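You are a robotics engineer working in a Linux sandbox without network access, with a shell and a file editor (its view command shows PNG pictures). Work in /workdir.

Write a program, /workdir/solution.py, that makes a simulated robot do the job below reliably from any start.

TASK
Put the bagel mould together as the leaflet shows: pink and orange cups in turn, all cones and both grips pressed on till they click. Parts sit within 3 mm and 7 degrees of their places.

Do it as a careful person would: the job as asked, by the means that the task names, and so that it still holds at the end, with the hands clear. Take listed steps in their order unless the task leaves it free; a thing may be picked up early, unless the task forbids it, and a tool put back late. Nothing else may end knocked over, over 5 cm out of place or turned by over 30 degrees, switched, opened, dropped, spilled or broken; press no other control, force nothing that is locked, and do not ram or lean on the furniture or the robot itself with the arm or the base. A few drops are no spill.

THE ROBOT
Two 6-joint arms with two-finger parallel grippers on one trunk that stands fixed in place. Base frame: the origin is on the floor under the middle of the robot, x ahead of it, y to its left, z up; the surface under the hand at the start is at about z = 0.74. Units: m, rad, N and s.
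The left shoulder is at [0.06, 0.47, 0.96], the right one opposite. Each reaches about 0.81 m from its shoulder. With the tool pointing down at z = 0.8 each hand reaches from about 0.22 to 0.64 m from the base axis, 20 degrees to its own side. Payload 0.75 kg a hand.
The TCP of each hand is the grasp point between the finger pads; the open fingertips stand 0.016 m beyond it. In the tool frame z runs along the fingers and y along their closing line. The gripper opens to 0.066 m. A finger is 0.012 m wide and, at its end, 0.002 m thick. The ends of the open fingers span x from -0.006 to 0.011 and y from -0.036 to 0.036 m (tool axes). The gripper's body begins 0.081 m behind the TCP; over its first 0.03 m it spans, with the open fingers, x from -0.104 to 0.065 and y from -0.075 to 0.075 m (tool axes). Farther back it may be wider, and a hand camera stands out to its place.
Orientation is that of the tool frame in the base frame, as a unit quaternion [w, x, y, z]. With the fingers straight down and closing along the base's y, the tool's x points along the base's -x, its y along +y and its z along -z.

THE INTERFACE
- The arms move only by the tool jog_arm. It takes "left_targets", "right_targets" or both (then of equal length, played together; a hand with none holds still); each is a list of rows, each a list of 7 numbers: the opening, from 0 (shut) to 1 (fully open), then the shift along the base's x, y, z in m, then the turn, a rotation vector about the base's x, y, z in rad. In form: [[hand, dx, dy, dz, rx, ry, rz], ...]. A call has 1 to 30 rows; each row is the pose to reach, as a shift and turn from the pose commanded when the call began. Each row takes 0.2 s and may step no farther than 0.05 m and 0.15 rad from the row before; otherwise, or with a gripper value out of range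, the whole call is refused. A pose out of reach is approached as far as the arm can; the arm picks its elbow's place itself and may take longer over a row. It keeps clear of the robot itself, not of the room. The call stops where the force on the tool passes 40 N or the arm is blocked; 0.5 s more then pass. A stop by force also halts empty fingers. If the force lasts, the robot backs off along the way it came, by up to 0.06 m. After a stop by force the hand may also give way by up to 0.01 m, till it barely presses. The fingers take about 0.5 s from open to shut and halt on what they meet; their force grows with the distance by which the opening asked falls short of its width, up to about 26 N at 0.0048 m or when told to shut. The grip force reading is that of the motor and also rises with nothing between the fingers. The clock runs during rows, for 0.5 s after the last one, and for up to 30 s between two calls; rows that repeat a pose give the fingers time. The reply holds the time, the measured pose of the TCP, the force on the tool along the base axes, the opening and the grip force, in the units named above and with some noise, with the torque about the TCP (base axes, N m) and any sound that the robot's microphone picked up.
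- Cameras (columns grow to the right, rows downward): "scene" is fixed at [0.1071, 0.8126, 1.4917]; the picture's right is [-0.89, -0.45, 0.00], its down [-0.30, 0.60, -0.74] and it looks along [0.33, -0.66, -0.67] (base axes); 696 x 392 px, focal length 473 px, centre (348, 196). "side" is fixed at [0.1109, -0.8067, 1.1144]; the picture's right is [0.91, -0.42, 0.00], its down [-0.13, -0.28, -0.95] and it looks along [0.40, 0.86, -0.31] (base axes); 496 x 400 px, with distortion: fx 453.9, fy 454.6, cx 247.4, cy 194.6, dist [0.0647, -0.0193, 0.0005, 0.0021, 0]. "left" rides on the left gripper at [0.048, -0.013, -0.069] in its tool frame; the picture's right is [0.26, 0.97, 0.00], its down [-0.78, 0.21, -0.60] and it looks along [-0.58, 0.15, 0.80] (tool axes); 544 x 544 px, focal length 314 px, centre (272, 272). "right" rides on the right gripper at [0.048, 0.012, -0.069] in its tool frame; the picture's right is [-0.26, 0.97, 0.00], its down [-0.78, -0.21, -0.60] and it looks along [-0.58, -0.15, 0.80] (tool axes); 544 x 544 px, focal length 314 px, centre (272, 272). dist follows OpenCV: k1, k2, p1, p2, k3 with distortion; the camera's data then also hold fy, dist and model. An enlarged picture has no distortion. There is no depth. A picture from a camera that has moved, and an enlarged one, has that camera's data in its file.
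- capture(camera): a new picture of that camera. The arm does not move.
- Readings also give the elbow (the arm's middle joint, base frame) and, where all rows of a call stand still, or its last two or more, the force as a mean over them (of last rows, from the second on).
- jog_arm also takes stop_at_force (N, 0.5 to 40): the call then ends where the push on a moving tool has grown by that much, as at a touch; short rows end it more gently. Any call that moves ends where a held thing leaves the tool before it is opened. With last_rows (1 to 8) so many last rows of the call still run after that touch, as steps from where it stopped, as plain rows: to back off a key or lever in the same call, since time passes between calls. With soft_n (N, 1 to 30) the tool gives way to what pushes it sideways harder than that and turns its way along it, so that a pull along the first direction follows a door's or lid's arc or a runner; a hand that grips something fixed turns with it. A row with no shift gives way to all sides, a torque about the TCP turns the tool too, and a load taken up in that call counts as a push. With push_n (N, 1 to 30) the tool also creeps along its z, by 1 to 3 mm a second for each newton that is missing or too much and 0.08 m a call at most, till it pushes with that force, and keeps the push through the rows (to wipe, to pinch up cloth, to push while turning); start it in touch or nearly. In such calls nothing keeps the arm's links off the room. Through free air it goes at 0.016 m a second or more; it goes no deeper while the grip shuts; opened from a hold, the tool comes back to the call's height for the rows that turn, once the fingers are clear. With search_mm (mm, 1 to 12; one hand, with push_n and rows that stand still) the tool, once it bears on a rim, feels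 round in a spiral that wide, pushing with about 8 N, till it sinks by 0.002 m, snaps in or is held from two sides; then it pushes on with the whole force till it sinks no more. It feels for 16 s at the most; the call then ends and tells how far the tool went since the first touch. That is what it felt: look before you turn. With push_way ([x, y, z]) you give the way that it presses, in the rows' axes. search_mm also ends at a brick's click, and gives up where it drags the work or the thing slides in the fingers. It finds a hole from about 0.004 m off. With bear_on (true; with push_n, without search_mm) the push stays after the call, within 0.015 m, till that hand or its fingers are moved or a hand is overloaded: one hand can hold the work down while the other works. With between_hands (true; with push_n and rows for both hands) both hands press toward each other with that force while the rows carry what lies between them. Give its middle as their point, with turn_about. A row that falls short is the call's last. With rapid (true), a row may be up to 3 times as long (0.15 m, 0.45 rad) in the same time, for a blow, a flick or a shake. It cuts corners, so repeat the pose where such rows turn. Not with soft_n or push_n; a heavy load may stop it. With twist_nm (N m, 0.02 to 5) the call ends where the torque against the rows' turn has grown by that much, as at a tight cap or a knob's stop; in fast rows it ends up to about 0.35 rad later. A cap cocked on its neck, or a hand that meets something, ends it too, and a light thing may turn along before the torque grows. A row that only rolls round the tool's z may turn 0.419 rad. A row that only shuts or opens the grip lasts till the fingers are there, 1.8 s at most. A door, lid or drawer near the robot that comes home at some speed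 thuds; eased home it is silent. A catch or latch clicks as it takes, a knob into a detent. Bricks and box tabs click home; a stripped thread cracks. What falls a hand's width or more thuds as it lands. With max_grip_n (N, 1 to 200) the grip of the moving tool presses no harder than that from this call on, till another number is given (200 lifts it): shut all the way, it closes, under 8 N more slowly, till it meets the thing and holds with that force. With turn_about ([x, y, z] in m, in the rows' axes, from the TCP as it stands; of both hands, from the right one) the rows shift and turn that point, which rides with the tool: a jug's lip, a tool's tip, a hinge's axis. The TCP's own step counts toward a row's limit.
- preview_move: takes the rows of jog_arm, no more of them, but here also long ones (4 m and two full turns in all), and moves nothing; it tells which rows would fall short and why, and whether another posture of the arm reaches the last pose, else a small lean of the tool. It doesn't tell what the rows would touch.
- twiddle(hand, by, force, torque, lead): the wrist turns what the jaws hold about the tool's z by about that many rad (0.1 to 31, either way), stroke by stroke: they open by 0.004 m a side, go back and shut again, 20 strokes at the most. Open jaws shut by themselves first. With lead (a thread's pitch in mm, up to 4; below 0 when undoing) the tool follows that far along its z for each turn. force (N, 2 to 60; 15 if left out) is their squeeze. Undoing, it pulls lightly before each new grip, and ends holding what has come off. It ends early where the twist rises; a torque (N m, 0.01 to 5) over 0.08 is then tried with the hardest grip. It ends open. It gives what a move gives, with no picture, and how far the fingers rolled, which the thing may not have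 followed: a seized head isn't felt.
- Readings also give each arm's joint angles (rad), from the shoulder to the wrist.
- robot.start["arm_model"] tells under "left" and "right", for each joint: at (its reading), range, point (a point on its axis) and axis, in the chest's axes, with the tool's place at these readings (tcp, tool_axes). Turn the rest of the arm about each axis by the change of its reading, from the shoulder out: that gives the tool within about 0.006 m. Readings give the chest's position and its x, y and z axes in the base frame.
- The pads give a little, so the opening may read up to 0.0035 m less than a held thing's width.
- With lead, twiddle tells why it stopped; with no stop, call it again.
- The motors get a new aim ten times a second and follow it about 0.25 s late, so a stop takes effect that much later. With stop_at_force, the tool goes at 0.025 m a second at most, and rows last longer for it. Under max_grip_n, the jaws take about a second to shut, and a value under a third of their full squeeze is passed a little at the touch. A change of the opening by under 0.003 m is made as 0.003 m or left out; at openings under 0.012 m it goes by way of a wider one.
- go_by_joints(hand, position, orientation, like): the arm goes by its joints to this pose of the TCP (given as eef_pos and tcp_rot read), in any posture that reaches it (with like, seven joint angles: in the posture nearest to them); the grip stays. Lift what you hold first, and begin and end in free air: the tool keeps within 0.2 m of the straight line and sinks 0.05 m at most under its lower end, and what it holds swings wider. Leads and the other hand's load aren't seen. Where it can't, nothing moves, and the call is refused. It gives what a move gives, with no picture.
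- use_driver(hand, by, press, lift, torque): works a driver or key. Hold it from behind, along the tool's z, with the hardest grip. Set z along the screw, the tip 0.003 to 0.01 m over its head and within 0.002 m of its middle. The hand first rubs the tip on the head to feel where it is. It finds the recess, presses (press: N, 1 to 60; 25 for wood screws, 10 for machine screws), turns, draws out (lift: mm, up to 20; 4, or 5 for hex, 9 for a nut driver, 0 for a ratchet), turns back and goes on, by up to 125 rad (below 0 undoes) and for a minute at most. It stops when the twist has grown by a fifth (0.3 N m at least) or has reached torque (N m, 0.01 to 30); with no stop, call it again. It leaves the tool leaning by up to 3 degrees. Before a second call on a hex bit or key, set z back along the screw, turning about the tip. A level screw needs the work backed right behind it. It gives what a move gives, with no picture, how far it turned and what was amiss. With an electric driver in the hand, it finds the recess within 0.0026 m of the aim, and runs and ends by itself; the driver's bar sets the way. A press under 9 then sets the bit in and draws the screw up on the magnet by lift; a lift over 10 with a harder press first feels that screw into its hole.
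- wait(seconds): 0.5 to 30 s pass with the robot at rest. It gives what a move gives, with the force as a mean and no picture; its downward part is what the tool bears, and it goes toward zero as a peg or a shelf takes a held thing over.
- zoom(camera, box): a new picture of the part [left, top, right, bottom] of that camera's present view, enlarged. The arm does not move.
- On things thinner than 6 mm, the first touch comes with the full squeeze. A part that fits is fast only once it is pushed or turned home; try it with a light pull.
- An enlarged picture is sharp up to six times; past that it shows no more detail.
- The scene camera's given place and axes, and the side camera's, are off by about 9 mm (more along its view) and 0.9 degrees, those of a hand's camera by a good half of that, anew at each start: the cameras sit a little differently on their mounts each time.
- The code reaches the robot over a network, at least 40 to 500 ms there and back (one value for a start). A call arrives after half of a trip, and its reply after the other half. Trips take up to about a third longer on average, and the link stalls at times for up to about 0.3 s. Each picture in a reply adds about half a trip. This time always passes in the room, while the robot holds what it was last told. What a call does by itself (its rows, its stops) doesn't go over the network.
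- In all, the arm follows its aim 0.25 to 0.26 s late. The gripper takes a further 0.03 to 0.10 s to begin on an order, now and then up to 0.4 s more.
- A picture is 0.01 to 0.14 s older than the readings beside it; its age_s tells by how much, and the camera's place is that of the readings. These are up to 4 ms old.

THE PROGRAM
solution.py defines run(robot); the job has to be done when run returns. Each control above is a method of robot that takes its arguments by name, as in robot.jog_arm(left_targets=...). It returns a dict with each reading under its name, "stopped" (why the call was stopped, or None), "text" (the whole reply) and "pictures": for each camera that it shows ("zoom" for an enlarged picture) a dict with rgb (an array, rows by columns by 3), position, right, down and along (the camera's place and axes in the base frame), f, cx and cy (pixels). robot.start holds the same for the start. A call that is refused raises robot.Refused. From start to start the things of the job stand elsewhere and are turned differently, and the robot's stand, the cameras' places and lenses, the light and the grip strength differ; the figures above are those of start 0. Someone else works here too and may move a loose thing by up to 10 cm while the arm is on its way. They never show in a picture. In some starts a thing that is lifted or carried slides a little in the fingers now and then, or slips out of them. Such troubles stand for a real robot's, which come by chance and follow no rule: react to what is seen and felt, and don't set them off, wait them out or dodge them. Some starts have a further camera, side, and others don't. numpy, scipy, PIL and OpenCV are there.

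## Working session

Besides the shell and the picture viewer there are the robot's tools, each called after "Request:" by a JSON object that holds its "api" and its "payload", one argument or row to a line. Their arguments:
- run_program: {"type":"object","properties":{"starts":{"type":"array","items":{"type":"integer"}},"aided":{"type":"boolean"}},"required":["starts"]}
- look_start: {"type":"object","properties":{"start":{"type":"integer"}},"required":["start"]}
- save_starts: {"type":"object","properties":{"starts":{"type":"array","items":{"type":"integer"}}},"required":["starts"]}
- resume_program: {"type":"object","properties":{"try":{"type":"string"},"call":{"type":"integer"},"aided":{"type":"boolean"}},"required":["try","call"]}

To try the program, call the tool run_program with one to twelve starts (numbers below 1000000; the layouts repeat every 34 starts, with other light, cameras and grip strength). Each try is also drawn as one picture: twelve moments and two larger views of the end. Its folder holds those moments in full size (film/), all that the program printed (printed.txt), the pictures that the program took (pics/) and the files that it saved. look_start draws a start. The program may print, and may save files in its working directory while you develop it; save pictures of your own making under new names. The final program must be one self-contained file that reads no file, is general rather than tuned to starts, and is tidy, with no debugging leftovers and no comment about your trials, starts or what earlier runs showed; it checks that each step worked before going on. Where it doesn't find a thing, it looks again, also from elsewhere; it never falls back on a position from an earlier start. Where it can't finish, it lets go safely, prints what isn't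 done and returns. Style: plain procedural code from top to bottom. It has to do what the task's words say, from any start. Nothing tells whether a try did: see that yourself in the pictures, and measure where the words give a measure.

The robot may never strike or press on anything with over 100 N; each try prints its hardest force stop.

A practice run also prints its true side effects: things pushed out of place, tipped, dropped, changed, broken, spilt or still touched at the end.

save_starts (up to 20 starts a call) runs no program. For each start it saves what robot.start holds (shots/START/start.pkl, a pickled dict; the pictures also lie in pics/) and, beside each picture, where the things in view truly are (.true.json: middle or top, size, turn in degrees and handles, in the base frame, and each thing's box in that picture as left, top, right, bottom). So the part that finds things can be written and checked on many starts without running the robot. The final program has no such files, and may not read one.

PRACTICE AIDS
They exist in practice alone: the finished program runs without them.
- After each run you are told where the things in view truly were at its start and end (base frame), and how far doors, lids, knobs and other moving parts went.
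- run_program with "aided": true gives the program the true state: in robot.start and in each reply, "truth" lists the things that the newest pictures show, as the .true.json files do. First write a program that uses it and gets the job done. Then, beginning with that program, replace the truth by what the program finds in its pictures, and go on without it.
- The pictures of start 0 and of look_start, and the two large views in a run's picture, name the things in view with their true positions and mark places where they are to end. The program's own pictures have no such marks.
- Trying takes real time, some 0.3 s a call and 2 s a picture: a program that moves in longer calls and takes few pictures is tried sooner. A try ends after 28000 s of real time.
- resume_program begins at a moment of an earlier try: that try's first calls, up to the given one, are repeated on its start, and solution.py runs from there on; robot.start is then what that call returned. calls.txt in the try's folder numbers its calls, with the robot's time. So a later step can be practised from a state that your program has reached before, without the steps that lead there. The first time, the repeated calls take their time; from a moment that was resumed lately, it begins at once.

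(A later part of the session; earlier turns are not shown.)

```bash
cd /workdir; ls; ls dev; ls runs | tail -20; cat runs/016_start64/notes.txt | tail -80 | cut -c1-260
```

```text
dev
pics
runs
shots
solution.py
start0
v
a3.py
a4.py
a5.py
a6.py
a7.py
an1.py
an2.py
att.py
bak
base.py
bias.py
build.sh
c7.pkl
c7.py
cal.pkl
cal2.pkl
devtools.py
drop.py
dropcfg.py
e1.py
e2.py
e3.py
e4.py
e5.py
efit.py
ev.py
f0.py
f1.py
f2.py
f3.py
f4.py
f5.py
feas.py
feas2.py
ffit.py
fing.pkl
g1.py
g10.py
g2.py
g3.py
g4.py
g5.py
g6.py
g7.py
g8.py
g9.py
guard.py
h1.py
h10.py
h2.py
h3.py
h4.py
h5.py
h6.py
h7.py
h8.py
h9.py
kin.py
lab.py
mock.py
mont.py
notes.py
old_p1.py
p1_arm.py
p2_see.py
p3_find.py
p4_plan.py
p5_job.py
replay.py
ribtest.py
sim.py
st1.py
subset.py
t1.py
t2.py
t3.py
t4.py
t5.py
t6.py
util.py
x1.py
x10.py
x11.py
x12.py
x13.py
x14.py
x15.py
x16.py
x2.py
x3.py
x4.py
x5.py
x6.py
x7.py
x8.py
x9.py
014_start46
014_start50
014_start52
014_start61
015_start12
015_start16
015_start18
015_start26
015_start5
015_start6
016_start64
016_start67
016_start70
016_start75
016_start78
016_start81
016_start84
016_start87
016_start90
016_start93
523/914s hold [0.9 0.5 -1.9 0.5 1.2 -0.4] 0.80 0.68
525/920s hold [-0.2 0.1 0.8 1.4 3.4 -2.1] 0.80 0.69
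527/923s put True True [0.5 0.3 -0.8 4.2 -3.8 -0.1] [-4.5 -4.6 5.5]
530/927s PLAN cone right [400.0 -180.0] (0.0135, 0.25, 0.0) 0.10 mount [367.8 -51.9]
532/930s seen [-3.2 2.0 0.2] 0.63
533/933s settle [-2.1 -0.3 -0.8 0.3 4.8 0.3]
534/934s settle [0.1 0.0 0.0 0.2 -2.5 3.1]
535/935s down [0.2 -0.1 -0.3 -2.2 -3.2 -6.9] [1.0 1.3 0.8]
537/937s gap 12.60
540/942s slid? [0.2 0.1 -1.8 -29.2 29.0 -27.7] 0.77 1.20
540/942s hold [0.2 0.1 -1.8 -29.2 29.0 -27.7] 0.77 0.54
540/942s frame [-0.3 -0.4 -0.5 -2.4 -0.3 0.7] 0.78 88.57
540/942s cup [0.4 -0.7 2.2 0.2 -0.0 0.0] 0.86 0.64
542/944s slid? [-0.2 0.1 1.1 22.3 -34.7 21.5] 0.98 1.22
542/944s hold [-0.2 0.1 1.1 22.3 -34.7 21.5] 0.98 0.55
542/944s frame [-0.0 -0.1 -0.6 -2.3 0.2 -0.5] 0.76 78.64
542/944s cup [0.1 -0.5 0.7 0.3 0.1 -0.0] 0.79 0.68
542/944s AIM cone right 371.65 -47.97 763.42 367.52 -52.89 745.30 -29.86 -30.23 -21.25 2.55 2.77
542/944s settle [-1.7 -1.0 -3.4 40.4 21.4 20.7]
543/946s settle [0.7 0.8 -0.9 34.3 0.9 0.0]
544/947s settle [-1.0 0.2 -1.3 21.5 -1.1 -1.6]
545/948s settle [-0.0 -0.7 -0.9 14.7 -5.9 -3.8]
547/951s in [1.2 0.0 -5.4 17.9 -17.8 -2.8] [-2.1 -2.4 0.9] False
548/953s on [0.3 -0.7 -3.2 3.0 -2.3 0.2] [3.0 3.2 2.7] False
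549/954s press [3.1 2.7 3.7] False
550/956s press [1.6 2.5 6.6] False
551/957s press [-0.3 0.8 10.2] False
552/958s press [2.5 3.7 12.0] False
553/960s press [-0.2 1.4 14.4] True
558/965s frame [-0.1 0.1 -0.1 -2.9 -1.1 0.9] 0.84 108.33
558/965s sits cone -0.01 1.27
558/965s PLAN grip right [406.6 -294.1] (0.02, 0.62, 0.0) 1.28 mount [597.8 -98.2]
560/968s seen [-0.0 -0.2 1.0] 0.76
561/970s settle [-0.7 0.2 0.2 4.7 1.5 7.6]
562/972s down [2.3 -0.1 -0.3 -1.9 -11.0 1.9] [-4.8 -2.2 1.5]
564/974s gap 18.30
567/980s hold [-2.5 -0.1 0.4 2.3 0.8 3.0] 0.82 0.67
567/980s frame [0.9 -0.6 -0.8 -0.1 -1.0 -1.9] 0.78 54.44
569/983s hold [0.4 0.1 -0.3 2.4 2.3 3.4] 0.88 0.66
569/983s frame [-0.2 0.2 -1.1 -1.5 0.2 3.5] 0.75 54.85
569/983s AIM grip right 599.01 -95.97 772.19 598.52 -98.57 754.93 10.32 -5.67 -0.60 1.20 2.77
569/983s settle [1.2 -0.1 -2.1 -4.6 -2.3 0.9]
570/984s settle [0.6 -0.6 -0.3 -5.0 0.8 -3.1]
571/986s settle [-2.1 -0.3 -0.3 -5.4 10.6 4.4]
572/987s settle [-0.0 -0.0 -0.1 -3.7 -1.4 4.7]
573/988s in [0.4 0.5 -7.2 -0.4 -1.9 2.2] [-2.1 -1.1 1.9] False
574/990s in [0.4 0.9 -4.2 2.2 -0.8 1.0] [0.5 -0.8 0.9] False
575/991s on [0.1 1.5 -2.0 0.6 -2.9 1.1] [-4.7 -3.8 4.2] False
576/992s press [-4.2 -2.2 8.0] False
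577/994s press [-4.8 -4.2 13.4] False
578/995s press [-0.4 -1.1 18.7] True
583/1000s frame [-0.0 0.3 -0.7 -1.6 -0.4 -1.4] 0.80 72.88
583/1000s sits grip [0.1 0.1 -0.1 -9.1 13.1 5.7] 0.97 1.00
583/1000s NO WAY grip 1
583/1000s SEARCH [795.8 -373.9 745.2]
585/1004s NO WAY grip 1
585/1004s SEARCH [795.1 -374.2 746.0]
587/1007s NO WAY grip 1
587/1007s SEARCH [795.2 -374.1 746.0]
589/1009s NO WAY grip 1
589/1009s SEARCH [795.1 -373.8 745.9]
591/1010s INSPECT
594/1019s sits cup [-0.8 0.2 -2.0 -9.6 70.5 1.0] 0.65 1.00
594/1019s sits cup [-0.4 0.0 -2.0 -54.6 30.8 0.5] 0.71 1.00
594/1019s sits cup [0.1 0.3 -2.4 -8.6 5.8 -50.5] 0.49 0.78
594/1019s sits cup [-0.4 0.6 -1.0 -17.0 24.9 0.3] 0.94 0.80
594/1019s sits cup [-0.7 0.4 -0.1 3.7 -22.3 -0.6] 0.81 1.00
594/1019s sits cup [-0.4 1.9 -1.5 -22.0 -3.2 -1.5] 0.74 0.81
594/1019s sits cone -0.01 0.90
594/1019s sits cone 0.02 0.90
594/1019s sits cone 0.00 0.90
594/1019s sits cone -0.01 0.90
594/1019s sits cone 0.01 0.90
594/1019s sits grip [1.5 0.9 -0.0 5.7 14.2 10.0] 0.91 0.76
605/1048s sits cup [-0.4 0.9 -0.6 -25.9 -4.4 -0.0] 0.71 1.00
605/1048s sits cup [-0.5 0.5 -1.3 -71.3 -6.1 0.1] 0.65 1.00
605/1048s sits cup [-0.0 1.2 -0.9 -36.9 -47.1 -0.0] 0.74 1.00
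605/1048s sits cone 0.06 1.00
608/1059s sits cup [-0.1 -0.2 -1.1 -29.5 9.8 -0.2] 0.57 1.00
608/1059s sits cup [-0.2 1.1 -1.1 -25.3 -21.2 -0.7] 0.65 1.00
```

```bash
cd /workdir/dev; cat p5_job.py
```

```text
# ---------------------------------------------------------------- handling parts

SQUEEZE = {"cup": 8.0, "cone": 200.0, "grip": 200.0, "frame": 200.0}
ENTRY = {"cup": 0.006, "cone": 0.0085, "grip": 0.009}


def lifted(pose, height):
    return pose[0] + height * UP, pose[1]


def above(hand, pose):
    return tool_pose(hand)[0][2] - pose[0][2]


def hover(hand, pose):
    """Goes to the place above a tool pose and takes a picture there."""
    q = joints_for(hand, *lifted(pose, HOVER), slack=0.15)
    return take_view(hand) if q is not None and travel(hand, q) else None


def lower(hand, pose, within=0.003):
    """Comes down to a tool pose. False if the hand stays farther above it than this."""
    for _ in range(2):
        if not reach(hand, [pose], 0.5):
            return False
        if above(hand, pose) < 0.003:
            break
    return above(hand, pose) < within


def rise(hand):
    pose = tool_pose(hand)
    if not reach(hand, [lifted(pose, HOVER / 3), lifted(pose, HOVER)]) and above(hand, pose) < HOVER / 2:
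        drive(hand, [arms[hand]["q"] - [0, HOVER / 0.5, 0, 0, 0, 0]], 0.6)


def still_held(hand):
    arm = arms[hand]
    if arm["held"] is not None and arm["gap"] < 0.004:
        note("LOST", arm["gap"], tool_pose(hand)[0] * 1000)
        arm["held"], world["changed at"] = None, np.r_[tool_pose(hand)[0][:2], TABLE]
    return arm["held"] is not None


def pinch(grasp):
    """Comes down around a thing and shuts the fingers. If they do not hold it, they open and rise again."""
    hand, style, pose = grasp["hand"], grasp["style"], grasp["pose"]
    if reach(hand, [lifted(pose, 0.017)]) and settle(hand, lifted(pose, 0.017), 0.001) and lower(hand, pose):
        note("down", pose_miss(tool_pose(hand), pose) * 1000, force(hand))
        set_gap(hand, 0.0, max_grip_n=SQUEEZE[SHAPE[grasp["part"]["kind"]]])
        note("gap", arms[hand]["gap"] * 1000)
        if 0.72 * style["width"] - 0.002 < arms[hand]["gap"] < style["width"] + 0.003 + 0.015 * abs(style["skew"]):
            return True
        set_gap(hand, style["gap"])
    note("PINCH FAILED", pose_miss(tool_pose(hand), pose) * 1000, force(hand))
    rise(hand)
    return False


def take(grasp):
    """Looks closely at a part and picks it up. False if it is not as expected, or not in the fingers."""
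    hand, part, style = grasp["hand"], grasp["part"], grasp["style"]
    arm, before = arms[hand], dict(part)
    arm["opening"] = style["gap"]
    part["failures"].append((hand, style["name"]))
    view = hover(hand, grasp["pose"])
    if view is None:
        return False
    note_parts(view, part)
    if part["view"] != view["number"]:
        note("NOT SEEN")
        forget(part)
        world["changed at"] = middle(part)
        return False
    note("seen", (middle(part) - middle(before)) * 1000, part["merit"])
    alike = [dict(other, headings=[heading]) for other in styles(part) if other["name"] == style["name"]
             for heading in other["headings"] if abs(wrap(heading - grasp["heading"])) < 0.25]
    maps = height_maps(all_but(part))
    grasp = cheapest(best_grasp(hand, part, other, maps, 0.02) for other in alike)
    if not possible(grasp) or part["kind"] != before["kind"] or part["pose"][1][:, 2] @ before["pose"][1][:, 2] < 0.9:
        note("CHANGED")
        return False
    if not pinch(grasp):
        part["merit"] = 0.4
        return False
    forget(part)
    offset = (grasp["pose"][0] - tool_pose(hand)[0]) @ grasp["pose"][1] * [1, 0, 1]
    arm["held"], arm["hold"], arm["grasp"] = part, (grasp["hold"][0] + offset, grasp["hold"][1]), grasp
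    rise(hand)
    return still_held(hand)


def let_go(hand):
    """Opens the fingers a little and leaves upward. Returns the part, with the pose in which it was left."""
    arm = arms[hand]
    part, arm["held"] = arm["held"], None
    part.update(pose=carried(tool_pose(hand), arm["hold"]), merit=0.7)
    set_gap(hand, release_gap(arm["grasp"]))
    rise(hand)
    return part


def held_grasp(hand):
    return dict(arms[hand]["grasp"], hold=arms[hand]["hold"])


def put_down(hand, way):
    """Sets the held part on the table as planned, or else on another free place."""
    arm, part, tried = arms[hand], arms[hand]["held"], []
    track_hold(take_view(hand))
    for _ in range(8):
        grasp, maps, room = held_grasp(hand), height_maps(all_but()), elbow_room(part)
        spots = free_spots(part, [hand], tool_pose(hand)[0])
        choices = [(spot, table_poses(grasp, spot, stand)) for stand in (True, False) for spot in spots]
        if way["spot"] is not None:
            choices.insert(0, (way["spot"], table_poses(grasp, way["spot"], True) if way["stand"] and part["kind"] != "grip" else [way["goal"]]))
        settings = (dict(best_setting(grasp, poses, maps), spot=spot) for spot, poses in choices
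                    if height_under(room, spot) > 0.01 and all(length(spot - other) > 0.02 for other in tried))
        setting = next(filter(possible, settings), None)
        if setting is None:
            break
        tried.append(setting["spot"])
        view = hover(hand, holding(arm["hold"], setting["pose"]))
        if not still_held(hand):
            return
        if view is None:
            continue
        track_hold(view)
        note_parts(view)
        pose = holding(arm["hold"], setting["pose"])
        clear = height_under(elbow_room(part), setting["spot"]) > 0.005 and ease(hand, pose, release_gap(grasp), height_maps(all_but()), 0.05) < np.inf
        down = clear and reach(hand, [lifted(pose, 0.008)]) and lower(hand, lifted(pose, -0.001), 0.008)
        note("put", clear, down, pose_miss(tool_pose(hand), pose) * 1000, force(hand))
        if not still_held(hand):
            return
        if down:
            let_go(hand)
            part["pose"] = resting(SHAPE[part["kind"]], setting["spot"], np.eye(3)) if upright(part) and part["kind"] != "grip" else part["pose"]
            part["failures"] = part["failures"] if way["spot"] is None else []
            world["parts"].append(part)
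            return
        rise(hand)
    set_down_anyhow(hand)


def set_down_anyhow(hand):
    """Lowers the hand over a free place until it or its load is on the table, and lets go."""
    note("ANYHOW")
    arm = arms[hand]
    spot = (free_spots(arm["held"], [hand], tool_pose(hand)[0]) + [tool_pose(hand)[0]])[0]
    axes = tool_axes(bearing(spot - shoulder(hand)), 0.25)
    pose = np.r_[spot[:2], TABLE - (moving_points(hand) @ axes[2]).min()], axes
    if hover(hand, pose):
        lower(hand, pose)
    let_go(hand)
    world["changed at"] = np.r_[spot[:2], TABLE]


# ---------------------------------------------------------------- mounting

def clicked(hand):
    return any(word in arms[hand]["sounds"] for word in ("snap", "click"))


def sight_seat(view, seat):
    """Measures the seat close up. False if it is not as expected."""
    found = track_frame(view, seat_pose(seat)[0])
    return track_cup(view, seat) if seat["kind"] == "cone" else found


def seated(hand, seat, spin):
    """The tool pose that has the held part in its seat, turned by spin in the frame."""
    return holding(arms[hand]["hold"], (seat_pose(seat)[0], world["frame"]["pose"][1] @ spin))


def run_up(hand, entry):
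    """The pose from which the shoulder alone brings the tool down to the entry, and the way that the held part comes."""
    q, point = joints_for(hand, *entry, slack=0.2), arms[hand]["hold"][0]
    if q is None:
        return lifted(entry, 0.006), UP
    start = tool_pose(hand, q - [0, 0.006 / length((entry[0] - shoulder(hand))[:2]), 0, 0, 0, 0])
    return start, start[0] - entry[0] + (start[1] - entry[1]) @ point


def thread(hand, seat, spin, aside):
    """Lines the held part up just above its seat and lowers it in. False if it catches."""
    arm, entry = arms[hand], ENTRY[SHAPE[seat["kind"]]]
    if not reach(hand, [run_up(hand, lifted(seated(hand, seat, spin), entry + 0.001))[0]]) or not still_held(hand):
        return False
    view = take_view(hand)
    if not track_hold(view) or not sight_seat(view, seat):
        return False
    goal = seated(hand, seat, spin)
    note("AIM", seat["kind"], hand, *["%.2f" % v for v in np.r_[in_hand(view)[0]["pose"][0] * 1000, seat_pose(seat)[0] * 1000, turn_of(in_hand(view)[0]["pose"][1] @ (world["frame"]["pose"][1] @ spin).T) * 1000, bearing(goal[1][:, 0]), bearing(world["frame"]["pose"][1][:, 0])]])
    start, way = run_up(hand, (goal[0] + entry * UP + aside, goal[1]))
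    if not settle(hand, start, 0.0006, arm["hold"][0], way):
        return False
    for _ in range(2):
        drop = above(hand, goal) - entry + 0.0045
        if drop > 0.0015:
            drive(hand, [arm["q"] + [0, drop / length((goal[0] - shoulder(hand))[:2]), 0, 0, 0, 0]], 0.2)
            note("in", pose_miss(tool_pose(hand), goal) * 1000, force(hand), clicked(hand))
    if above(hand, goal) > entry - 0.002:
        return False
    reach(hand, [goal], 0.3)
    note("on", pose_miss(tool_pose(hand), goal) * 1000, force(hand), clicked(hand))
    return above(hand, goal) < (0.003 if SHAPE[seat["kind"]] == "cup" else 0.007)


def press_home(hand):
    """Presses harder and harder until the part clicks."""
    for _ in range(7):
        if clicked(hand) or not lean_on(hand, 5.0):
            break
        note("press", force(hand), clicked(hand))
    return clicked(hand)


def mount(hand, seat):
    """Brings the held part to its seat and, but for a cup, presses it on till it clicks."""
    arm = arms[hand]
    for approach in range(3):
        setting = best_setting(held_grasp(hand), seat_poses(seat), seat_maps(seat), 0.02) if seat_is_ready(seat) else NO_WAY
        if not possible(setting):
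            return
        spin = world["frame"]["pose"][1].T @ setting["pose"][1]
        view = hover(hand, seated(hand, seat, spin))
        if not still_held(hand) or view is None or not track_hold(view):
            return
        if not sight_seat(view, seat):
            inspect()
            continue
        if ease(hand, seated(hand, seat, spin), release_gap(arm["grasp"]), seat_maps(seat), 0.05) == np.inf:
            continue
        for attempt in range(3):
            arm["sounds"] = ""
            aside = 0.0006 * approach * about_z(2.1 * attempt + approach)[:, 0]
            entered = thread(hand, seat, spin, aside)
            if not still_held(hand):
                return
            if clicked(hand) or entered and (SHAPE[seat["kind"]] == "cup" or press_home(hand)):
                drive(hand, [arm["q"] - [0, 0.0002, 0, 0, 0, 0]])
                seat["part"] = dict(let_go(hand), pose=seat_pose(seat))
                view = take_view(hand)
                track_frame(view, seat_pose(seat)[0])
                if sits_well(view, seat) is False:
                    inspect()
                return
        rise(hand)


# ---------------------------------------------------------------- keeping track

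def get_ready(robot):
    link["robot"] = robot
    world.update({"parts": [], "seats": [], "frame": {"kind": "frame", "pose": None}, "room": ROBOT_STAND,
                  "reserved": np.zeros(GRID.shape[:2], np.uint8), "changed at": None})
    for hand in SIDE:
        arms[hand] = {"offsets": np.zeros(6), "base": np.zeros(3), "camera": (MOUNT_PLACE[hand], MOUNT_AXES[hand]),
                      "opening": FULL_GAP, "held": None, "sounds": "", "surveys": 0}
    take_readings(robot.start)
    for arm in arms.values():
        arm["aim"] = arm["q"]


def calibrate():
    """Surveys the table and calibrates both arms against the frame. False if the pictures do not agree."""
    views, closer, sightings = [], [], []
    for hand in ("right", "left"):
        own = list(overviews(hand))
        if len(own) < 2 or calibrate_camera(own) < 0.4:
            return False
        views += own
    for view in views:
        sighted = spot_frame(view, 0.55)
        if sighted is not None:
            sightings.append((view, sighted))
            world["frame"]["pose"] = level_pose(carried(camera_pose(view), sighted))
    if not sightings:
        return False
    note("calibration", calibrate_arms(sightings))
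    map_room(views)
    for hand in ("left", "right"):
        closer += frame_views(hand, 4)
    for view in closer:
        sighted = sight_frame(view, world["frame"]["pose"], 0.38) or spot_frame(view, 0.55)
        sightings += [] if sighted is None else [(view, sighted)]
    misses = calibrate_arms(sightings)
    note("calibration", misses, len(closer), world["frame"]["pose"][0] * 1000)
    if (misses > 10).sum() > 1 or any(sum(view["hand"] == hand for view, _ in sightings) < 3 for hand in SIDE):
        return False
    map_room(views)
    for view in views + closer:
        note_parts(view)
    return True


def lay_out_seats():
    """The seats in the leaflet's order; the row nearer the robot is pink, orange, pink."""
    axes = world["frame"]["pose"][1]
    holes = sorted(HOLES, key=lambda hole: -(axes @ hole)[0])
    cups = [{"kind": "pink" if ((axes @ (hole * [0, 1, 0]))[0] < 0) == (hole[0] != 0) else "orange", "place": hole - FLANGE * UP,
             "axes": np.eye(3)} for hole in holes]
    cones = [{"kind": "cone", "place": cup["place"] + CUP_FLOOR * UP, "axes": np.eye(3), "cup": cup} for cup in cups]
    grips = [{"kind": "grip", "place": rib, "axes": about_z(np.pi / 2)} for rib in RIBS]
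    world["seats"] = sorted(cups, key=lambda cup: cup["kind"] != "pink") + cones + grips
    for seat in world["seats"]:
        seat.update(part=None, tries=0)


def seat_is_ready(seat):
    return seat["part"] is None and (seat["kind"] != "cone" or seat["cup"]["part"] is not None)


def open_seats():
    return [seat for seat in chosen_seats() if seat_is_ready(seat) and seat["tries"] < 12]


def loose_parts(*kinds):
    """The surest of the known loose parts, no more of a kind than can be left."""
    parts = sorted(world["parts"], key=lambda part: -part["merit"])
    return [part for kind in kinds for part in [part for part in parts if part["kind"] == kind][:missing().count(kind)]]


def missing():
    return [seat["kind"] for seat in world["seats"] if seat["part"] is None]


def all_known():
    return sum(part["merit"] > 0.35 for part in loose_parts(*KINDS)) == len(missing())


def search(point):
    """Looks for missing parts, first around this place."""
    note("SEARCH", point * 1000)
    for view in looks_at(point):
        if length(point - world["frame"]["pose"][0]) < 0.25:
            note_frame(view)
        note_parts(view)
        if all_known():
            return


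def inspect():
    """Finds the frame again and looks at all that was mounted. A seat that never shows its part counts as empty."""
    note("INSPECT")
    doubted = [(seat, []) for seat in world["seats"] if seat["part"] is not None]
    for view in looks_at(world["frame"]["pose"][0]):
        if note_frame(view):
            doubted = [(seat, verdicts + [sits_well(view, seat)]) for seat, verdicts in doubted]
            doubted = [(seat, verdicts) for seat, verdicts in doubted if True not in verdicts]
            if all(verdicts.count(False) >= 3 for _, verdicts in doubted):
                break
    for seat, verdicts in doubted:
        if verdicts.count(False) >= 2:
            note("EMPTY", seat["kind"])
            seat["part"], world["changed at"] = None, seat_pose(seat)[0]


# ---------------------------------------------------------------- the job

def carry_out(way, seat=None):
    """Takes a part, and mounts it or sets it down elsewhere."""
    note("PLAN", way["part"]["kind"], way["hand"], middle(way["part"])[:2] * 1000, str(way["style"]["name"]), way["cost"],
         *(("mount", seat_pose(seat)[0][:2] * 1000) if way["spot"] is None else ("stand" if way["stand"] else "lay", way["spot"][:2] * 1000)))
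    if take(way) and way["spot"] is None:
        mount(way["hand"], seat)
    if still_held(way["hand"]):
        put_down(way["hand"], way)
    point, world["changed at"] = world["changed at"], None
    if point is not None and not all_known():
        search(point)


def drag_frame(way):
    """Pinches the frame and slides it over the table to its new place."""
    hand = way["hand"]
    note("DRAG", hand, pose_miss(world["frame"]["pose"], way["goal"]) * 1000, way["style"]["lean"], way["cost"])
    arms[hand]["opening"] = way["style"]["gap"]
    view = hover(hand, way["pose"])
    if view and track_frame(view, way["part"]["pose"][0]) and pinch(dict(way, pose=holding(way["hold"], world["frame"]["pose"]))):
        hold = seen_from(tool_pose(hand), world["frame"]["pose"])
        reach(hand, [lifted(holding(hold, pose), 0.001) for pose in frame_path(way["goal"])[1:]], 0.3)
        note("dragged", pose_miss(carried(tool_pose(hand), hold), way["goal"]) * 1000, force(hand))
        shift_frame(level_pose(carried(tool_pose(hand), hold)))
        set_gap(hand, way["style"]["gap"])
        rise(hand)
    inspect()


def make_room(limit):
    """Fetches the parts that the filled mould would put out of reach, and slides the frame to where all seats can be reached."""
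    for _ in range(12):
        parts = loose_parts(*KINDS)
        hemmed = [part for part in parts if hindrance(world["frame"]["pose"], part) > 6]
        drag = NO_WAY if within_reach(world["frame"]["pose"], limit) and not hemmed else plan_drag(hemmed)
        path = frame_path(drag["goal"]) if possible(drag) else []
        swept = tops_of([{"kind": "frame", "pose": pose} for pose in path], 0.006)
        in_way = [part for part in parts if ((tops_of([part], 0.002) > TABLE) & (swept > TABLE)).any()]
        later = mould_at(drag.get("goal", world["frame"]["pose"]))
        world["reserved"] = (np.maximum(cv2.dilate(swept, disc(0.02)), tops_of(later, 0.02)) > TABLE).astype(np.uint8)
        maps = height_maps(later)
        awkward = in_way + [part for part in parts if cheapest(grasps(part, maps))["cost"] > 3.0 and part.get("moves", 0) < 3]
        way = next(filter(possible, map(plan_aside, awkward)), None) or next(filter(possible, map(plan_unblocking, awkward)), None)
        if way is not None:
            way["part"]["moves"] = way["part"].get("moves", 0) + 1
            carry_out(way)
        elif path:
            drag_frame(drag)
            limit += 0.3
        else:
            break
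    world["reserved"][:] = 0


def work_toward(seat):
    """Does the next step for a seat or, where there is none, removes what hinders."""
    seat["tries"] += 1
    parts = loose_parts(seat["kind"])
    strays = [part for part in loose_parts(*KINDS) if on_frame(middle(part), 0.0)]
    way = next(filter(possible, map(plan_aside, strays)), None) or plan_step(seat, parts)
    if not possible(way):
        way = next(filter(possible, map(plan_unblocking, parts)), NO_WAY)
    if possible(way):
        carry_out(way, seat)
        world["reserved"][:] = 0
        return
    note("NO WAY", seat["kind"], len(parts))
    seat["tries"] += 2
    for part in parts:
        forget(part)
    search(middle(parts[0]) if parts else world["frame"]["pose"][0])
    make_room(2.0)


def run(robot):
    get_ready(robot)
    if not any(calibrate() for _ in range(3)):
        print("Not done: the mould's frame was not found, so nothing was mounted.")
        return
    lay_out_seats()
    if not all_known():
        search(world["frame"]["pose"][0])
    make_room(0.9)
    for _ in range(150):
        if not open_seats():
            inspect()
        if not open_seats():
            break
        work_toward(open_seats()[0])
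    for hand in SIDE:
        park(hand)
    print("Not done: these seats are empty: " + ", ".join(missing()) if missing() else "The mould is complete.")
```

```bash
cd /workdir/dev; cat p4_plan.py
```

```text
# ---------------------------------------------------------------- keeping clear

BODY = np.array([(x, y, -0.075) for x in (-0.022, 0.022) for y in np.linspace(-0.075, 0.075, 11)]
                + [(x, y, z) for y in (-0.026, -0.009, 0.009, 0.026)
                   for x, z in ((0.038, -0.07), (0.055, -0.071), (0.066, -0.083), (0.066, -0.11), (-0.04, -0.08), (-0.06, -0.082),
                                (-0.08, -0.086), (-0.107, -0.096), (-0.107, -0.135))]
                + list(lathe((0.05, -0.15), (0.05, -0.22))[::5]))
FINGER = np.vstack([np.linspace(tip, root, 8) for tip, root in (
    ((0.005, 0, 0), (0.02, 0.005, -0.065)), ((0.005, 0.002, 0), (0.02, 0.028, -0.065)),
    ((-0.005, 0, 0), (-0.032, 0.005, -0.065)), ((-0.005, 0.002, 0), (-0.032, 0.028, -0.065)))]) + TIP
TRAVEL_HEIGHT = TABLE + 0.052
PARKED = np.array([0.0, -0.2, 1.95, 0.0, 1.35, 0.0])


def finger_points(gap):
    finger = FINGER + [0.0, gap / 2, 0.0]
    return np.vstack([finger, finger * [1, -1, 1]])


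def disc(radius):
    return cv2.getStructuringElement(cv2.MORPH_ELLIPSE, (2 * int(round(radius / CELL)) + 1,) * 2)


def all_but(*skip):
    things = [world["frame"]] + world["parts"] + placed_parts()
    return [thing for thing in things if thing["pose"] is not None and not any(thing is other for other in skip)]


def tops_of(things, margin):
    """The height of these things on the level grid, each wider by the margin."""
    tops = np.full(GRID.shape[:2], TABLE, np.float32)
    pieces = [piece @ thing["pose"][1].T + thing["pose"][0] for thing in things for piece in solids(thing)]
    for piece in sorted(pieces, key=lambda piece: piece[:, 2].max()):
        cv2.fillConvexPoly(tops, cv2.convexHull(np.round(cell_of(piece)).astype(np.int32)), float(piece[:, 2].max()))
    return cv2.dilate(tops, disc(margin))


def heights(things, margin):
    return np.maximum(tops_of(things, margin), world["room"])


def height_maps(things):
    """The heights with the margin that must be kept, and with the one that is better kept."""
    return heights(things, 0.004), heights(things, 0.014)


def height_under(tops, points):
    cells = np.clip(np.round(cell_of(points)).astype(int), 0, [tops.shape[1] - 1, tops.shape[0] - 1])
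    return tops[cells[..., 1], cells[..., 0]]


def clearance(tops, pose, points):
    placed = points @ pose[1].T + pose[0]
    return (placed[:, 2] - height_under(tops, placed)).min()


def folds_in(q):
    """Whether the bracket on the hand would come near the forearm."""
    bracket = about_y(q[4]) @ about_z(q[5]) @ np.array([[-0.107, -0.107], [-0.024, 0.024], [0.062, 0.062]])
    return bool(((bracket[2] < 0.03) & (length(bracket[:2].T) < 0.05)).any())


def strain(q):
    """How near a posture is to the ends of the joints' ranges."""
    ease = np.minimum(q - JOINT_LOW, JOINT_HIGH - q) / [0.1, 0.25, 0.35, 1.2, 0.4, 0.3]
    return (np.maximum(1 - ease, 0) ** 2).sum()


def posture(hand, pose, gap, tops, room=-0.002, slack=0.0):
    """The readings for a tool pose, or None if it is out of reach or touches something."""
    q = joints_for(hand, *pose, slack)
    if q is None or folds_in(q + arms[hand]["offsets"]):
        return None
    return q if min(clearance(tops, pose, finger_points(gap)), clearance(tops, pose, BODY) - 0.008) > room else None


def moving_points(hand):
    arm = arms[hand]
    points = [finger_points(max(arm["gap"], arm["opening"])), BODY]
    if arm["held"] is not None:
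        points += [piece[::4] @ arm["hold"][1].T + arm["hold"][0] for piece in solids(arm["held"])]
    return np.vstack(points)


def raised(hand, q, points):
    """The posture straight above this one in which the hand and its load clear all parts."""
    place, axes = tool_pose(hand, q)
    lift = TRAVEL_HEIGHT - (points @ axes[2] + place[2]).min()
    above = joints_for(hand, place + lift * UP, axes, slack=0.2) if lift > 0.002 else q
    return q - [0, lift / 0.5, 0, 0, 0, 0] if above is None else above


def cross(hand, goal):
    """Up, across and down to a posture."""
    points, tops = moving_points(hand), np.maximum(heights(all_but(), 0.01), TRAVEL_HEIGHT - 0.018)
    start, end = raised(hand, arms[hand]["q"], points), raised(hand, goal, points)

    def headroom(path):
        return min(-1.0 if folds_in(q) else clearance(tops, tool_pose(hand, q), points)
                   for a, b in zip(path, path[1:]) for q in np.linspace(a, b, int(abs(b - a).max() / 0.05) + 3)[1:-1])

    paths = [[start, end]]
    for lift in (0.05, 0.12, 0.25, 0.45):
        over, tucked = lift * np.array([0, -1, 0, 0, 0, 0]), lift * np.array([0, -2, 1, 0, -0.3, 0])
        paths += [[start, (start + end) / 2 + over, end], [start, 0.85 * start + 0.15 * end + over, 0.15 * start + 0.85 * end + over, end],
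                  [start, start + tucked, end + tucked, end]]
    path = next((path for path in paths if headroom(path) > 0.008), None) or max(paths, key=headroom)
    path = [arms[hand]["q"]] + path + [goal]
    return drive(hand, [b for a, b in zip(path, path[1:]) if abs(b - a).max() > 1e-6] or [goal])


def park(hand):
    return abs(arms[hand]["q"] - PARKED).max() < 0.1 or cross(hand, PARKED)


def travel(hand, goal):
    """Goes to a posture, with the other arm out of the way."""
    return park(OTHER[hand]) and cross(hand, goal)


# ---------------------------------------------------------------- looking

ROUND = np.radians(np.arange(0, 360, 15))


def viewing_postures(hand, point, distances, backs=(0.0,)):
    """Postures whose camera has the point just beyond the fingertips, at one of these distances."""
    tops, postures = np.maximum(heights(all_but(), 0.02), TABLE + 0.05), []
    toward, ray = about_z(bearing(point - shoulder(hand)))[:, 0], np.array([-np.sin(0.28), -0.1 * SIDE[hand], np.cos(0.28)])
    for axes in (tool_axes(heading, lean) for heading in ROUND[::2] for lean in (-0.3, -0.05, 0.2, 0.45, 0.7)):
        places = [point - back * toward - axes @ (MOUNT_PLACE[hand] + distance * ray) for back in backs for distance in distances]
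        postures += [q for q in (posture(hand, (place, axes), FULL_GAP, tops, 0.015) for place in places) if q is not None][:1]
    return postures


def overviews(hand):
    """Pictures down on this arm's half of the table, from the outside in, and from other places each time."""
    arm, s = arms[hand], SIDE[hand]
    shift = np.array([(0.0, 0.0, 0.0), (0.04, 0.03, -0.04), (-0.03, -0.02, -0.03)][arm["surveys"] % 3])
    arm["opening"], arm["surveys"] = FULL_GAP, arm["surveys"] + 1
    for x, y, heading, lean in ((0.46, 0.40, -1.57, 0.6), (0.46, 0.47, 1.57, 0.6), (0.47, 0.15, 1.57, 0.6), (0.42, 0.12, -0.1, 0.8)):
        axes = tool_axes(s * heading, lean)
        q = joints_for(hand, (shift + [x, y, 1.15]) * [1, -s, 1] - axes @ MOUNT_PLACE[hand], axes, slack=0.1)
        if q is not None and travel(hand, q):
            yield take_view(hand)


def frame_views(hand, count):
    """Pictures of the frame with the wrist turned in ways that differ as much as can be."""
    postures, chosen = viewing_postures(hand, world["frame"]["pose"][0], (0.22, 0.27), (0.0, 0.05)), []
    for _ in range(min(count, len(postures))):
        chosen.append(max(postures, key=lambda q: min([length((q - other) * [1, 1, 1, 1, 1.5, 0.4]) for other in chosen] + [9.0]) - 0.3 * strain(q)))
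    chosen.sort(key=lambda q: -(q[3] + q[5]) * np.sign(arms[hand]["q"][5]))
    return [take_view(hand) for q in chosen if travel(hand, q)]


def looks_at(point):
    """Pictures of a place from above with each free hand, and then of the whole table."""
    hands = sorted((hand for hand in SIDE if arms[hand]["held"] is None), key=lambda hand: length(point - shoulder(hand)))
    for hand in hands:
        postures = viewing_postures(hand, point, (0.27, 0.22), (0.0, 0.05, 0.1))
        q = min(postures, key=lambda q: strain(q) + 0.1 * abs(q[5]) + 5 * length((tool_pose(hand, q)[0] - point)[:2]), default=None)
        arms[hand]["opening"] = FULL_GAP
        if q is not None and travel(hand, q):
            yield take_view(hand)
    for hand in hands:
        yield from overviews(hand)


# ---------------------------------------------------------------- planning grasps

LEANS = (0.25, 0.0, 0.45, 0.62, -0.3, -0.55)
SKEWS = (0.0, 0.22, -0.22, 0.44, -0.44)
HOVER = 0.045
NO_WAY = {"cost": np.inf}


def cheapest(ways):
    return min(ways, key=lambda way: way["cost"], default=NO_WAY)


def possible(way):
    return way["cost"] < np.inf


def upright(part):
    return part["pose"][1][2, 2] > 0.9


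def styles(part):
    """The ways to hold a part: where along its axis, across what width, with which headings, lean and skew.

    With a skew the fingers come down at an angle to the part and swing it round as they shut.
    """
    shape, axes = SHAPE[part["kind"]], part["pose"][1]
    if shape == "grip":
        yaw = bearing(axes[:, 0]) + np.array([0.0, np.pi])
        kinds = [(0.009, 0.02, yaw, LEANS[:-1], SKEWS, 0.0), (0.009, 0.02, yaw, (-0.55, 0.72, -0.8), SKEWS, 1.0),
                 (0.009, 0.06, yaw + np.pi / 2, LEANS + (0.72, -0.8), (0.0,), 6.0)]
    elif upright(part):
        kinds = [(0.0238, 0.058, ROUND, LEANS + (0.72,), (0.0,), 0.0) if shape == "cup" else (0.027, 0.0135, ROUND, LEANS, (0.0,), 0.0)]
    else:
        yaw = bearing(axes[:, 2])
        kinds = [(0.025, 0.0135, [yaw + np.pi], (0.5, 0.6, 0.7, 0.25, -0.3, -0.6, -0.72, -0.78, -0.85), SKEWS, 0.0),
                 (0.025, 0.0135, [yaw], (-0.7, -0.78, -0.85, -0.3, 0.25, 0.5, 0.72), SKEWS, 0.0),
                 (0.0175, 0.035, [yaw + np.pi / 2, yaw - np.pi / 2], (0.25, 0.55, 0.73, -0.5, -0.6, -0.68, -0.78, -0.85), SKEWS[:3], 2.0),
                 (0.0175, 0.0135, [yaw, yaw + np.pi], (0.55, 0.73, -0.5, -0.6, -0.68, -0.78), (0.66, -0.66, 0.9, -0.9, 1.1, -1.1), 0.0)]
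    return [{"along": along, "width": width, "gap": min(width + 0.022 + 0.025 * abs(skew), FULL_GAP), "headings": headings,
             "lean": lean, "skew": skew, "cost": cost + (lean - 0.2) ** 2 + 8 * abs(skew), "name": (width, lean, skew)}
            for along, width, headings, leans, skews, cost in kinds for lean in leans for skew in skews]


def grasp_pose(part, style, heading):
    """The tool pose whose fingertips reach a little below the point that they pinch."""
    lean, axes = style["lean"], tool_axes(heading, style["lean"])
    beyond = (0.006 - 0.005 * abs(np.sin(lean))) / np.cos(lean)
    return part["pose"][0] + style["along"] * part["pose"][1][:, 2] + beyond * axes[:, 2] - axes @ TIP, axes


def ease(hand, pose, gap, maps, slack=0.0):
    """What it costs to come down to a tool pose."""
    q = posture(hand, pose, gap, maps[0], -0.002 - slack / 25, slack)
    above = None if q is None else joints_for(hand, pose[0] + HOVER * UP, pose[1], slack=0.1 + slack)
    if above is None or abs(above - q).max() > 0.5:
        return np.inf
    return strain(q) + 0.04 * abs(q - arms[hand]["q"]).max() + (posture(hand, pose, gap, maps[1]) is None)


def best_grasp(hand, part, style, maps, slack=0.0):
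    """The easiest heading for a style; what has failed on this part before costs more."""
    poses = [grasp_pose(part, style, heading + style["skew"]) for heading in style["headings"]]
    costs = [ease(hand, pose, style["gap"], maps, slack) for pose in poses]
    best = int(np.argmin(costs))
    heading = style["headings"][best]
    return {"cost": costs[best] + style["cost"] + 0.7 * part.get("failures", []).count((hand, style["name"])), "hand": hand, "part": part,
            "style": style, "heading": heading, "pose": poses[best], "hold": seen_from(grasp_pose(part, style, heading), part["pose"])}


def grasps(part, maps):
    hands = [hand for hand in SIDE if length(middle(part)[:2] - shoulder(hand)[:2]) < 0.78]
    ways = [best_grasp(hand, part, style, maps) for hand in hands for style in styles(part)]
    return sorted(filter(possible, ways), key=lambda way: way["cost"])


def holding(hold, pose):
    """The tool pose that gives the held thing this pose."""
    axes = pose[1] @ hold[1].T
    return pose[0] - axes @ hold[0], axes


def release_gap(grasp):
    return min(grasp["style"]["width"] + 0.012, FULL_GAP)


def best_setting(grasp, poses, maps, slack=0.0):
    return cheapest({"cost": ease(grasp["hand"], holding(grasp["hold"], pose), release_gap(grasp), maps, slack), "pose": pose} for pose in poses)


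def seat_poses(seat):
    place, axes = seat_pose(seat)
    return [(place, axes @ about_z(spin)) for spin in ((0.0, np.pi) if seat["kind"] == "grip" else ROUND)]


def seat_maps(seat, *skip):
    return height_maps(all_but(*skip, seat["cup"]["part"] if seat["kind"] == "cone" else None))


def standing_axes(hold):
    """How a part held like this is best stood on the table; None if it would fall over."""
    fingers = hold[1][2]
    lean = np.arccos(np.clip(-fingers[2], -1, 1))
    tilt = max(lean - (0.68 if hold[1][0, 2] > 0 else 0.82), 0.0)
    axis = np.cross(UP, fingers)
    return turn(tilt * axis / (length(axis) + 1e-9)) if tilt < 0.36 else None


def table_poses(grasp, spot, stand):
    shape = SHAPE[grasp["part"]["kind"]]
    axes = standing_axes(grasp["hold"]) if stand else grasp["part"]["pose"][1]
    return [] if axes is None else [resting(shape, spot, about_z(spin) @ axes) for spin in ROUND]


def elbow_room(part):
    """For each place on the table, the gap that would be left around the part there."""
    bare = (cv2.erode(world["table"], disc(0.02)) > 0) & (heights(all_but(part), 0.002) < TABLE + 0.001) & (world["reserved"] == 0)
    return cv2.distanceTransform(bare.astype(np.uint8), cv2.DIST_L2, 5) * CELL - (0.016 if part["kind"] == "cone" else 0.033)


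def free_spots(part, hands, toward):
    """Bare places on the table, the handiest for these arms first."""
    spots, room, chosen = GRID[::10, ::10], elbow_room(part)[::10, ::10], []
    cost = sum(((length(spots[..., :2] - shoulder(hand)[:2]) - 0.5) / 0.12) ** 2 for hand in hands)
    cost = cost + 25 * np.maximum(0.045 - room, 0) + 2 * length(spots[..., :2] - toward[:2])
    for spot in spots[room > 0.013][np.argsort(cost[room > 0.013])]:
        if len(chosen) < 12 and all(length(spot - other) > 0.035 for other in chosen):
            chosen.append(spot)
    return chosen


# ---------------------------------------------------------------- planning the next step

def plan_mount(part, seat, maps, known):
    """The best way to take a part straight to its seat; known keeps the seat's maps and the costs found there."""
    ways = []
    for grasp in grasps(part, maps) if upright(part) else []:
        key = grasp["hand"], grasp["style"]["name"]
        if key not in known:
            known[key] = best_setting(grasp, seat_poses(seat), known["maps"])["cost"]
        ways += [] if grasp["style"]["skew"] else [dict(grasp, cost=grasp["cost"] + known[key], spot=None)]
    return cheapest(ways)


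def plan_move(part, stand, takers, toward, worth):
    """The best way to move a part on the table; worth(part, maps) is what remains to do from there."""
    maps, ways, round_base = height_maps(all_but(part)), [], stand and part["kind"] != "grip"
    options = [grasp for grasp in grasps(part, maps) if not stand or standing_axes(grasp["hold"]) is not None]
    for hand in {grasp["hand"]: None for grasp in options}:
        for spot in free_spots(part, [hand] + takers, toward):
            for grasp in [grasp for grasp in options if grasp["hand"] == hand][:3]:
                poses = table_poses(grasp, spot, stand)
                tilt = np.arccos(min(poses[0][1][2, 2], 1.0)) if stand else 0.0
                for choice in [poses] if round_base else [[pose] for pose in poses[::2]]:
                    setting = best_setting(grasp, choice, maps)
                    ways.append(dict(grasp, cost=grasp["cost"] + setting["cost"] + 4 * tilt, spot=spot, stand=stand, goal=setting["pose"]))
    best, known = NO_WAY, {}
    for way in sorted(filter(possible, ways), key=lambda way: way["cost"])[:60]:
        if way["cost"] >= best["cost"]:
            break
        axes = np.eye(3) if round_base else way["goal"][1]
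        key = tuple(np.round(np.r_[way["spot"], axes.ravel()], 2))
        if key not in known:
            known[key] = worth(dict(part, pose=resting(SHAPE[part["kind"]], way["spot"], axes)), maps)
        best = cheapest([best, dict(way, cost=way["cost"] + known[key])])
    return best


def cost_to_stand(part, maps):
    return cheapest(grasp for grasp in grasps(part, maps) if standing_axes(grasp["hold"]) is not None)["cost"]


def plan_aside(part):
    """The best way to bring a part to a free and handy place, upright if that can be done at once."""
    way = plan_move(part, True, [], middle(part), cost_to_stand)
    return way if way["cost"] < 6.0 or upright(part) else cheapest([way, plan_move(part, False, [], middle(part), cost_to_stand)])


def plan_step(seat, parts):
    """The next thing to do toward filling a seat: mount a part, stand it where it can be mounted, or turn it first."""
    known, place = {"maps": seat_maps(seat)}, seat_pose(seat)[0]
    parts = sorted(parts, key=lambda part: length(middle(part) - place) - upright(part) + 0.1 * len(part["failures"]))
    direct = cheapest(plan_mount(part, seat, height_maps(all_but(part)), known) for part in parts)
    if direct["cost"] < 2.5:
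        return direct
    taker, ways = min(SIDE, key=lambda hand: length(place - shoulder(hand))), [dict(direct, cost=direct["cost"] - 1.5)]
    for part in parts:
        ways.append(plan_move(part, True, [taker], place, lambda moved, maps: plan_mount(moved, seat, maps, known)["cost"]))
        if cheapest(ways)["cost"] < 3.5:
            break
    if cheapest(ways)["cost"] > 4.5:
        turnings = [plan_move(part, False, [], place, cost_to_stand) for part in parts if not upright(part)]
        ways += [dict(way, cost=way["cost"] + 3.0) for way in turnings]
    return cheapest(ways)


def plan_unblocking(part):
    """The best way to move aside a loose part that keeps the hand from this one."""
    grasp = cheapest(grasps(part, height_maps(all_but(*world["parts"]))))
    if not possible(grasp):
        return NO_WAY
    blockers = [other for other in world["parts"] if other is not part
                and posture(grasp["hand"], grasp["pose"], grasp["style"]["gap"], tops_of([other], 0.008)) is None]
    points = np.vstack([BODY, finger_points(FULL_GAP)]) @ grasp["pose"][1].T + grasp["pose"][0]
    cv2.fillConvexPoly(world["reserved"], cv2.convexHull(np.round(cell_of(points[points[:, 2] < TRAVEL_HEIGHT])).astype(np.int32)), 1)
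    return cheapest(plan_aside(other) for other in blockers)


# ---------------------------------------------------------------- planning a place for the frame

def mould_at(pose):
    """The finished mould, were the frame to lie like this."""
    return [{"kind": "frame", "pose": pose}] + [{"kind": seat["kind"], "pose": carried(pose, (seat["place"], seat["axes"]))} for seat in world["seats"]]


def within_reach(pose, limit):
    """Whether every empty seat could be filled at no more than this cost with the frame in this pose."""
    parts = [part for part, seat in zip(mould_at(pose)[1:], world["seats"]) if seat["part"] is None and SHAPE[seat["kind"]] != "cup"]
    spans = [min(length((part["pose"][0] - shoulder(hand))[:2]) for hand in SIDE) for part in parts]
    return max(spans, default=0.0) < 0.71 and all(cheapest(grasps(parts[i], [world["room"]] * 2))["cost"] < limit for i in np.argsort(spans)[::-1])


def hindrance(pose, part):
    """How much harder the mould as it is now, in this pose, would make it to take a part."""
    things = mould_at(pose)
    maps = height_maps(things[:1] + [thing for thing, seat in zip(things[1:], world["seats"]) if seat["part"] is not None])
    free = cheapest(grasps(part, [world["room"]] * 2))
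    return cheapest(grasps(part, maps))["cost"] - free["cost"] if possible(free) else 0.0


def handles():
    """Where the frame can be pinched: on the web between two empty holes, or on a bare rib."""
    empty = [seat["place"] * [1, 1, 0] for seat in world["seats"] if seat["part"] is None and seat["kind"] != "cone"]
    holes = [place for place in empty if abs(place[1]) > 0.01]
    webs = [((a + b) / 2 - 0.0015 * UP, bearing(b - a), 0.025, 0.0) for i, a in enumerate(holes) for b in holes[:i] if length(b - a) < 0.09]
    for place, across, width, cost in webs + [(rib + 0.008 * UP, 0.0, 0.004, 2.0) for rib in empty if abs(rib[1]) < 0.01]:
        pose = carried(world["frame"]["pose"], (place, about_z(across)))
        for lean in (0.25, 0.0, 0.45, -0.3, -0.55):
            yield {"kind": "frame", "pose": pose}, {"along": 0.0, "width": width, "gap": width + 0.022, "lean": lean, "skew": 0.0, "name": None,
                                                    "headings": bearing(pose[1][:, 1]) + np.array([0.0, np.pi]), "cost": cost + 5 * length(place)}


def frame_path(goal):
    start = world["frame"]["pose"]
    return [nudged(start, share * pose_miss(start, goal)) for share in np.linspace(0, 1, 6)]


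def plan_drag(hemmed):
    """The least shift of the frame that frees these parts and has all seats well within reach, and where to take hold for it."""
    start, maps = world["frame"]["pose"], [world["room"]] * 2
    free = (cv2.erode(world["table"], disc(0.01)) > 0) & (world["room"] < TABLE + 0.02)
    rim = np.vstack(SOLIDS["frame"][:2])[::5]
    spots = np.array([middle(part) for part in world["parts"]] + [np.zeros(3)])

    def cost(goal):
        local = abs((spots - goal[0]) @ goal[1])
        in_way = ((local[:, 0] < 0.18) & (local[:, 1] < 0.125)).sum()
        return length(pose_miss(start, goal) * [20, 20, 0, 0, 0, 3]) + 0.3 * in_way

    goals = [nudged(start, np.array([x, y, 0, 0, 0, yaw])) for x in np.arange(-0.12, 0.061, 0.015) for y in np.arange(-0.12, 0.121, 0.03)
             for yaw in np.radians([0, -13, 13, -26, 26, -45, 45])]
    holds = [best_grasp(hand, handle, style, maps) for handle, style in handles() for hand in SIDE]
    holds = [dict(grasp, hold=seen_from(grasp["pose"], start)) for grasp in holds if possible(grasp)]
    for goal in sorted(goals, key=cost):
        if height_under(free, rim @ goal[1].T + goal[0]).all() and within_reach(goal, 0.6) and all(hindrance(goal, part) < 2 for part in hemmed):
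            way = cheapest(dict(grasp, cost=grasp["cost"] + best_setting(grasp, [goal], maps)["cost"], goal=goal) for grasp in holds)
            if possible(way):
                return way
    return NO_WAY
```

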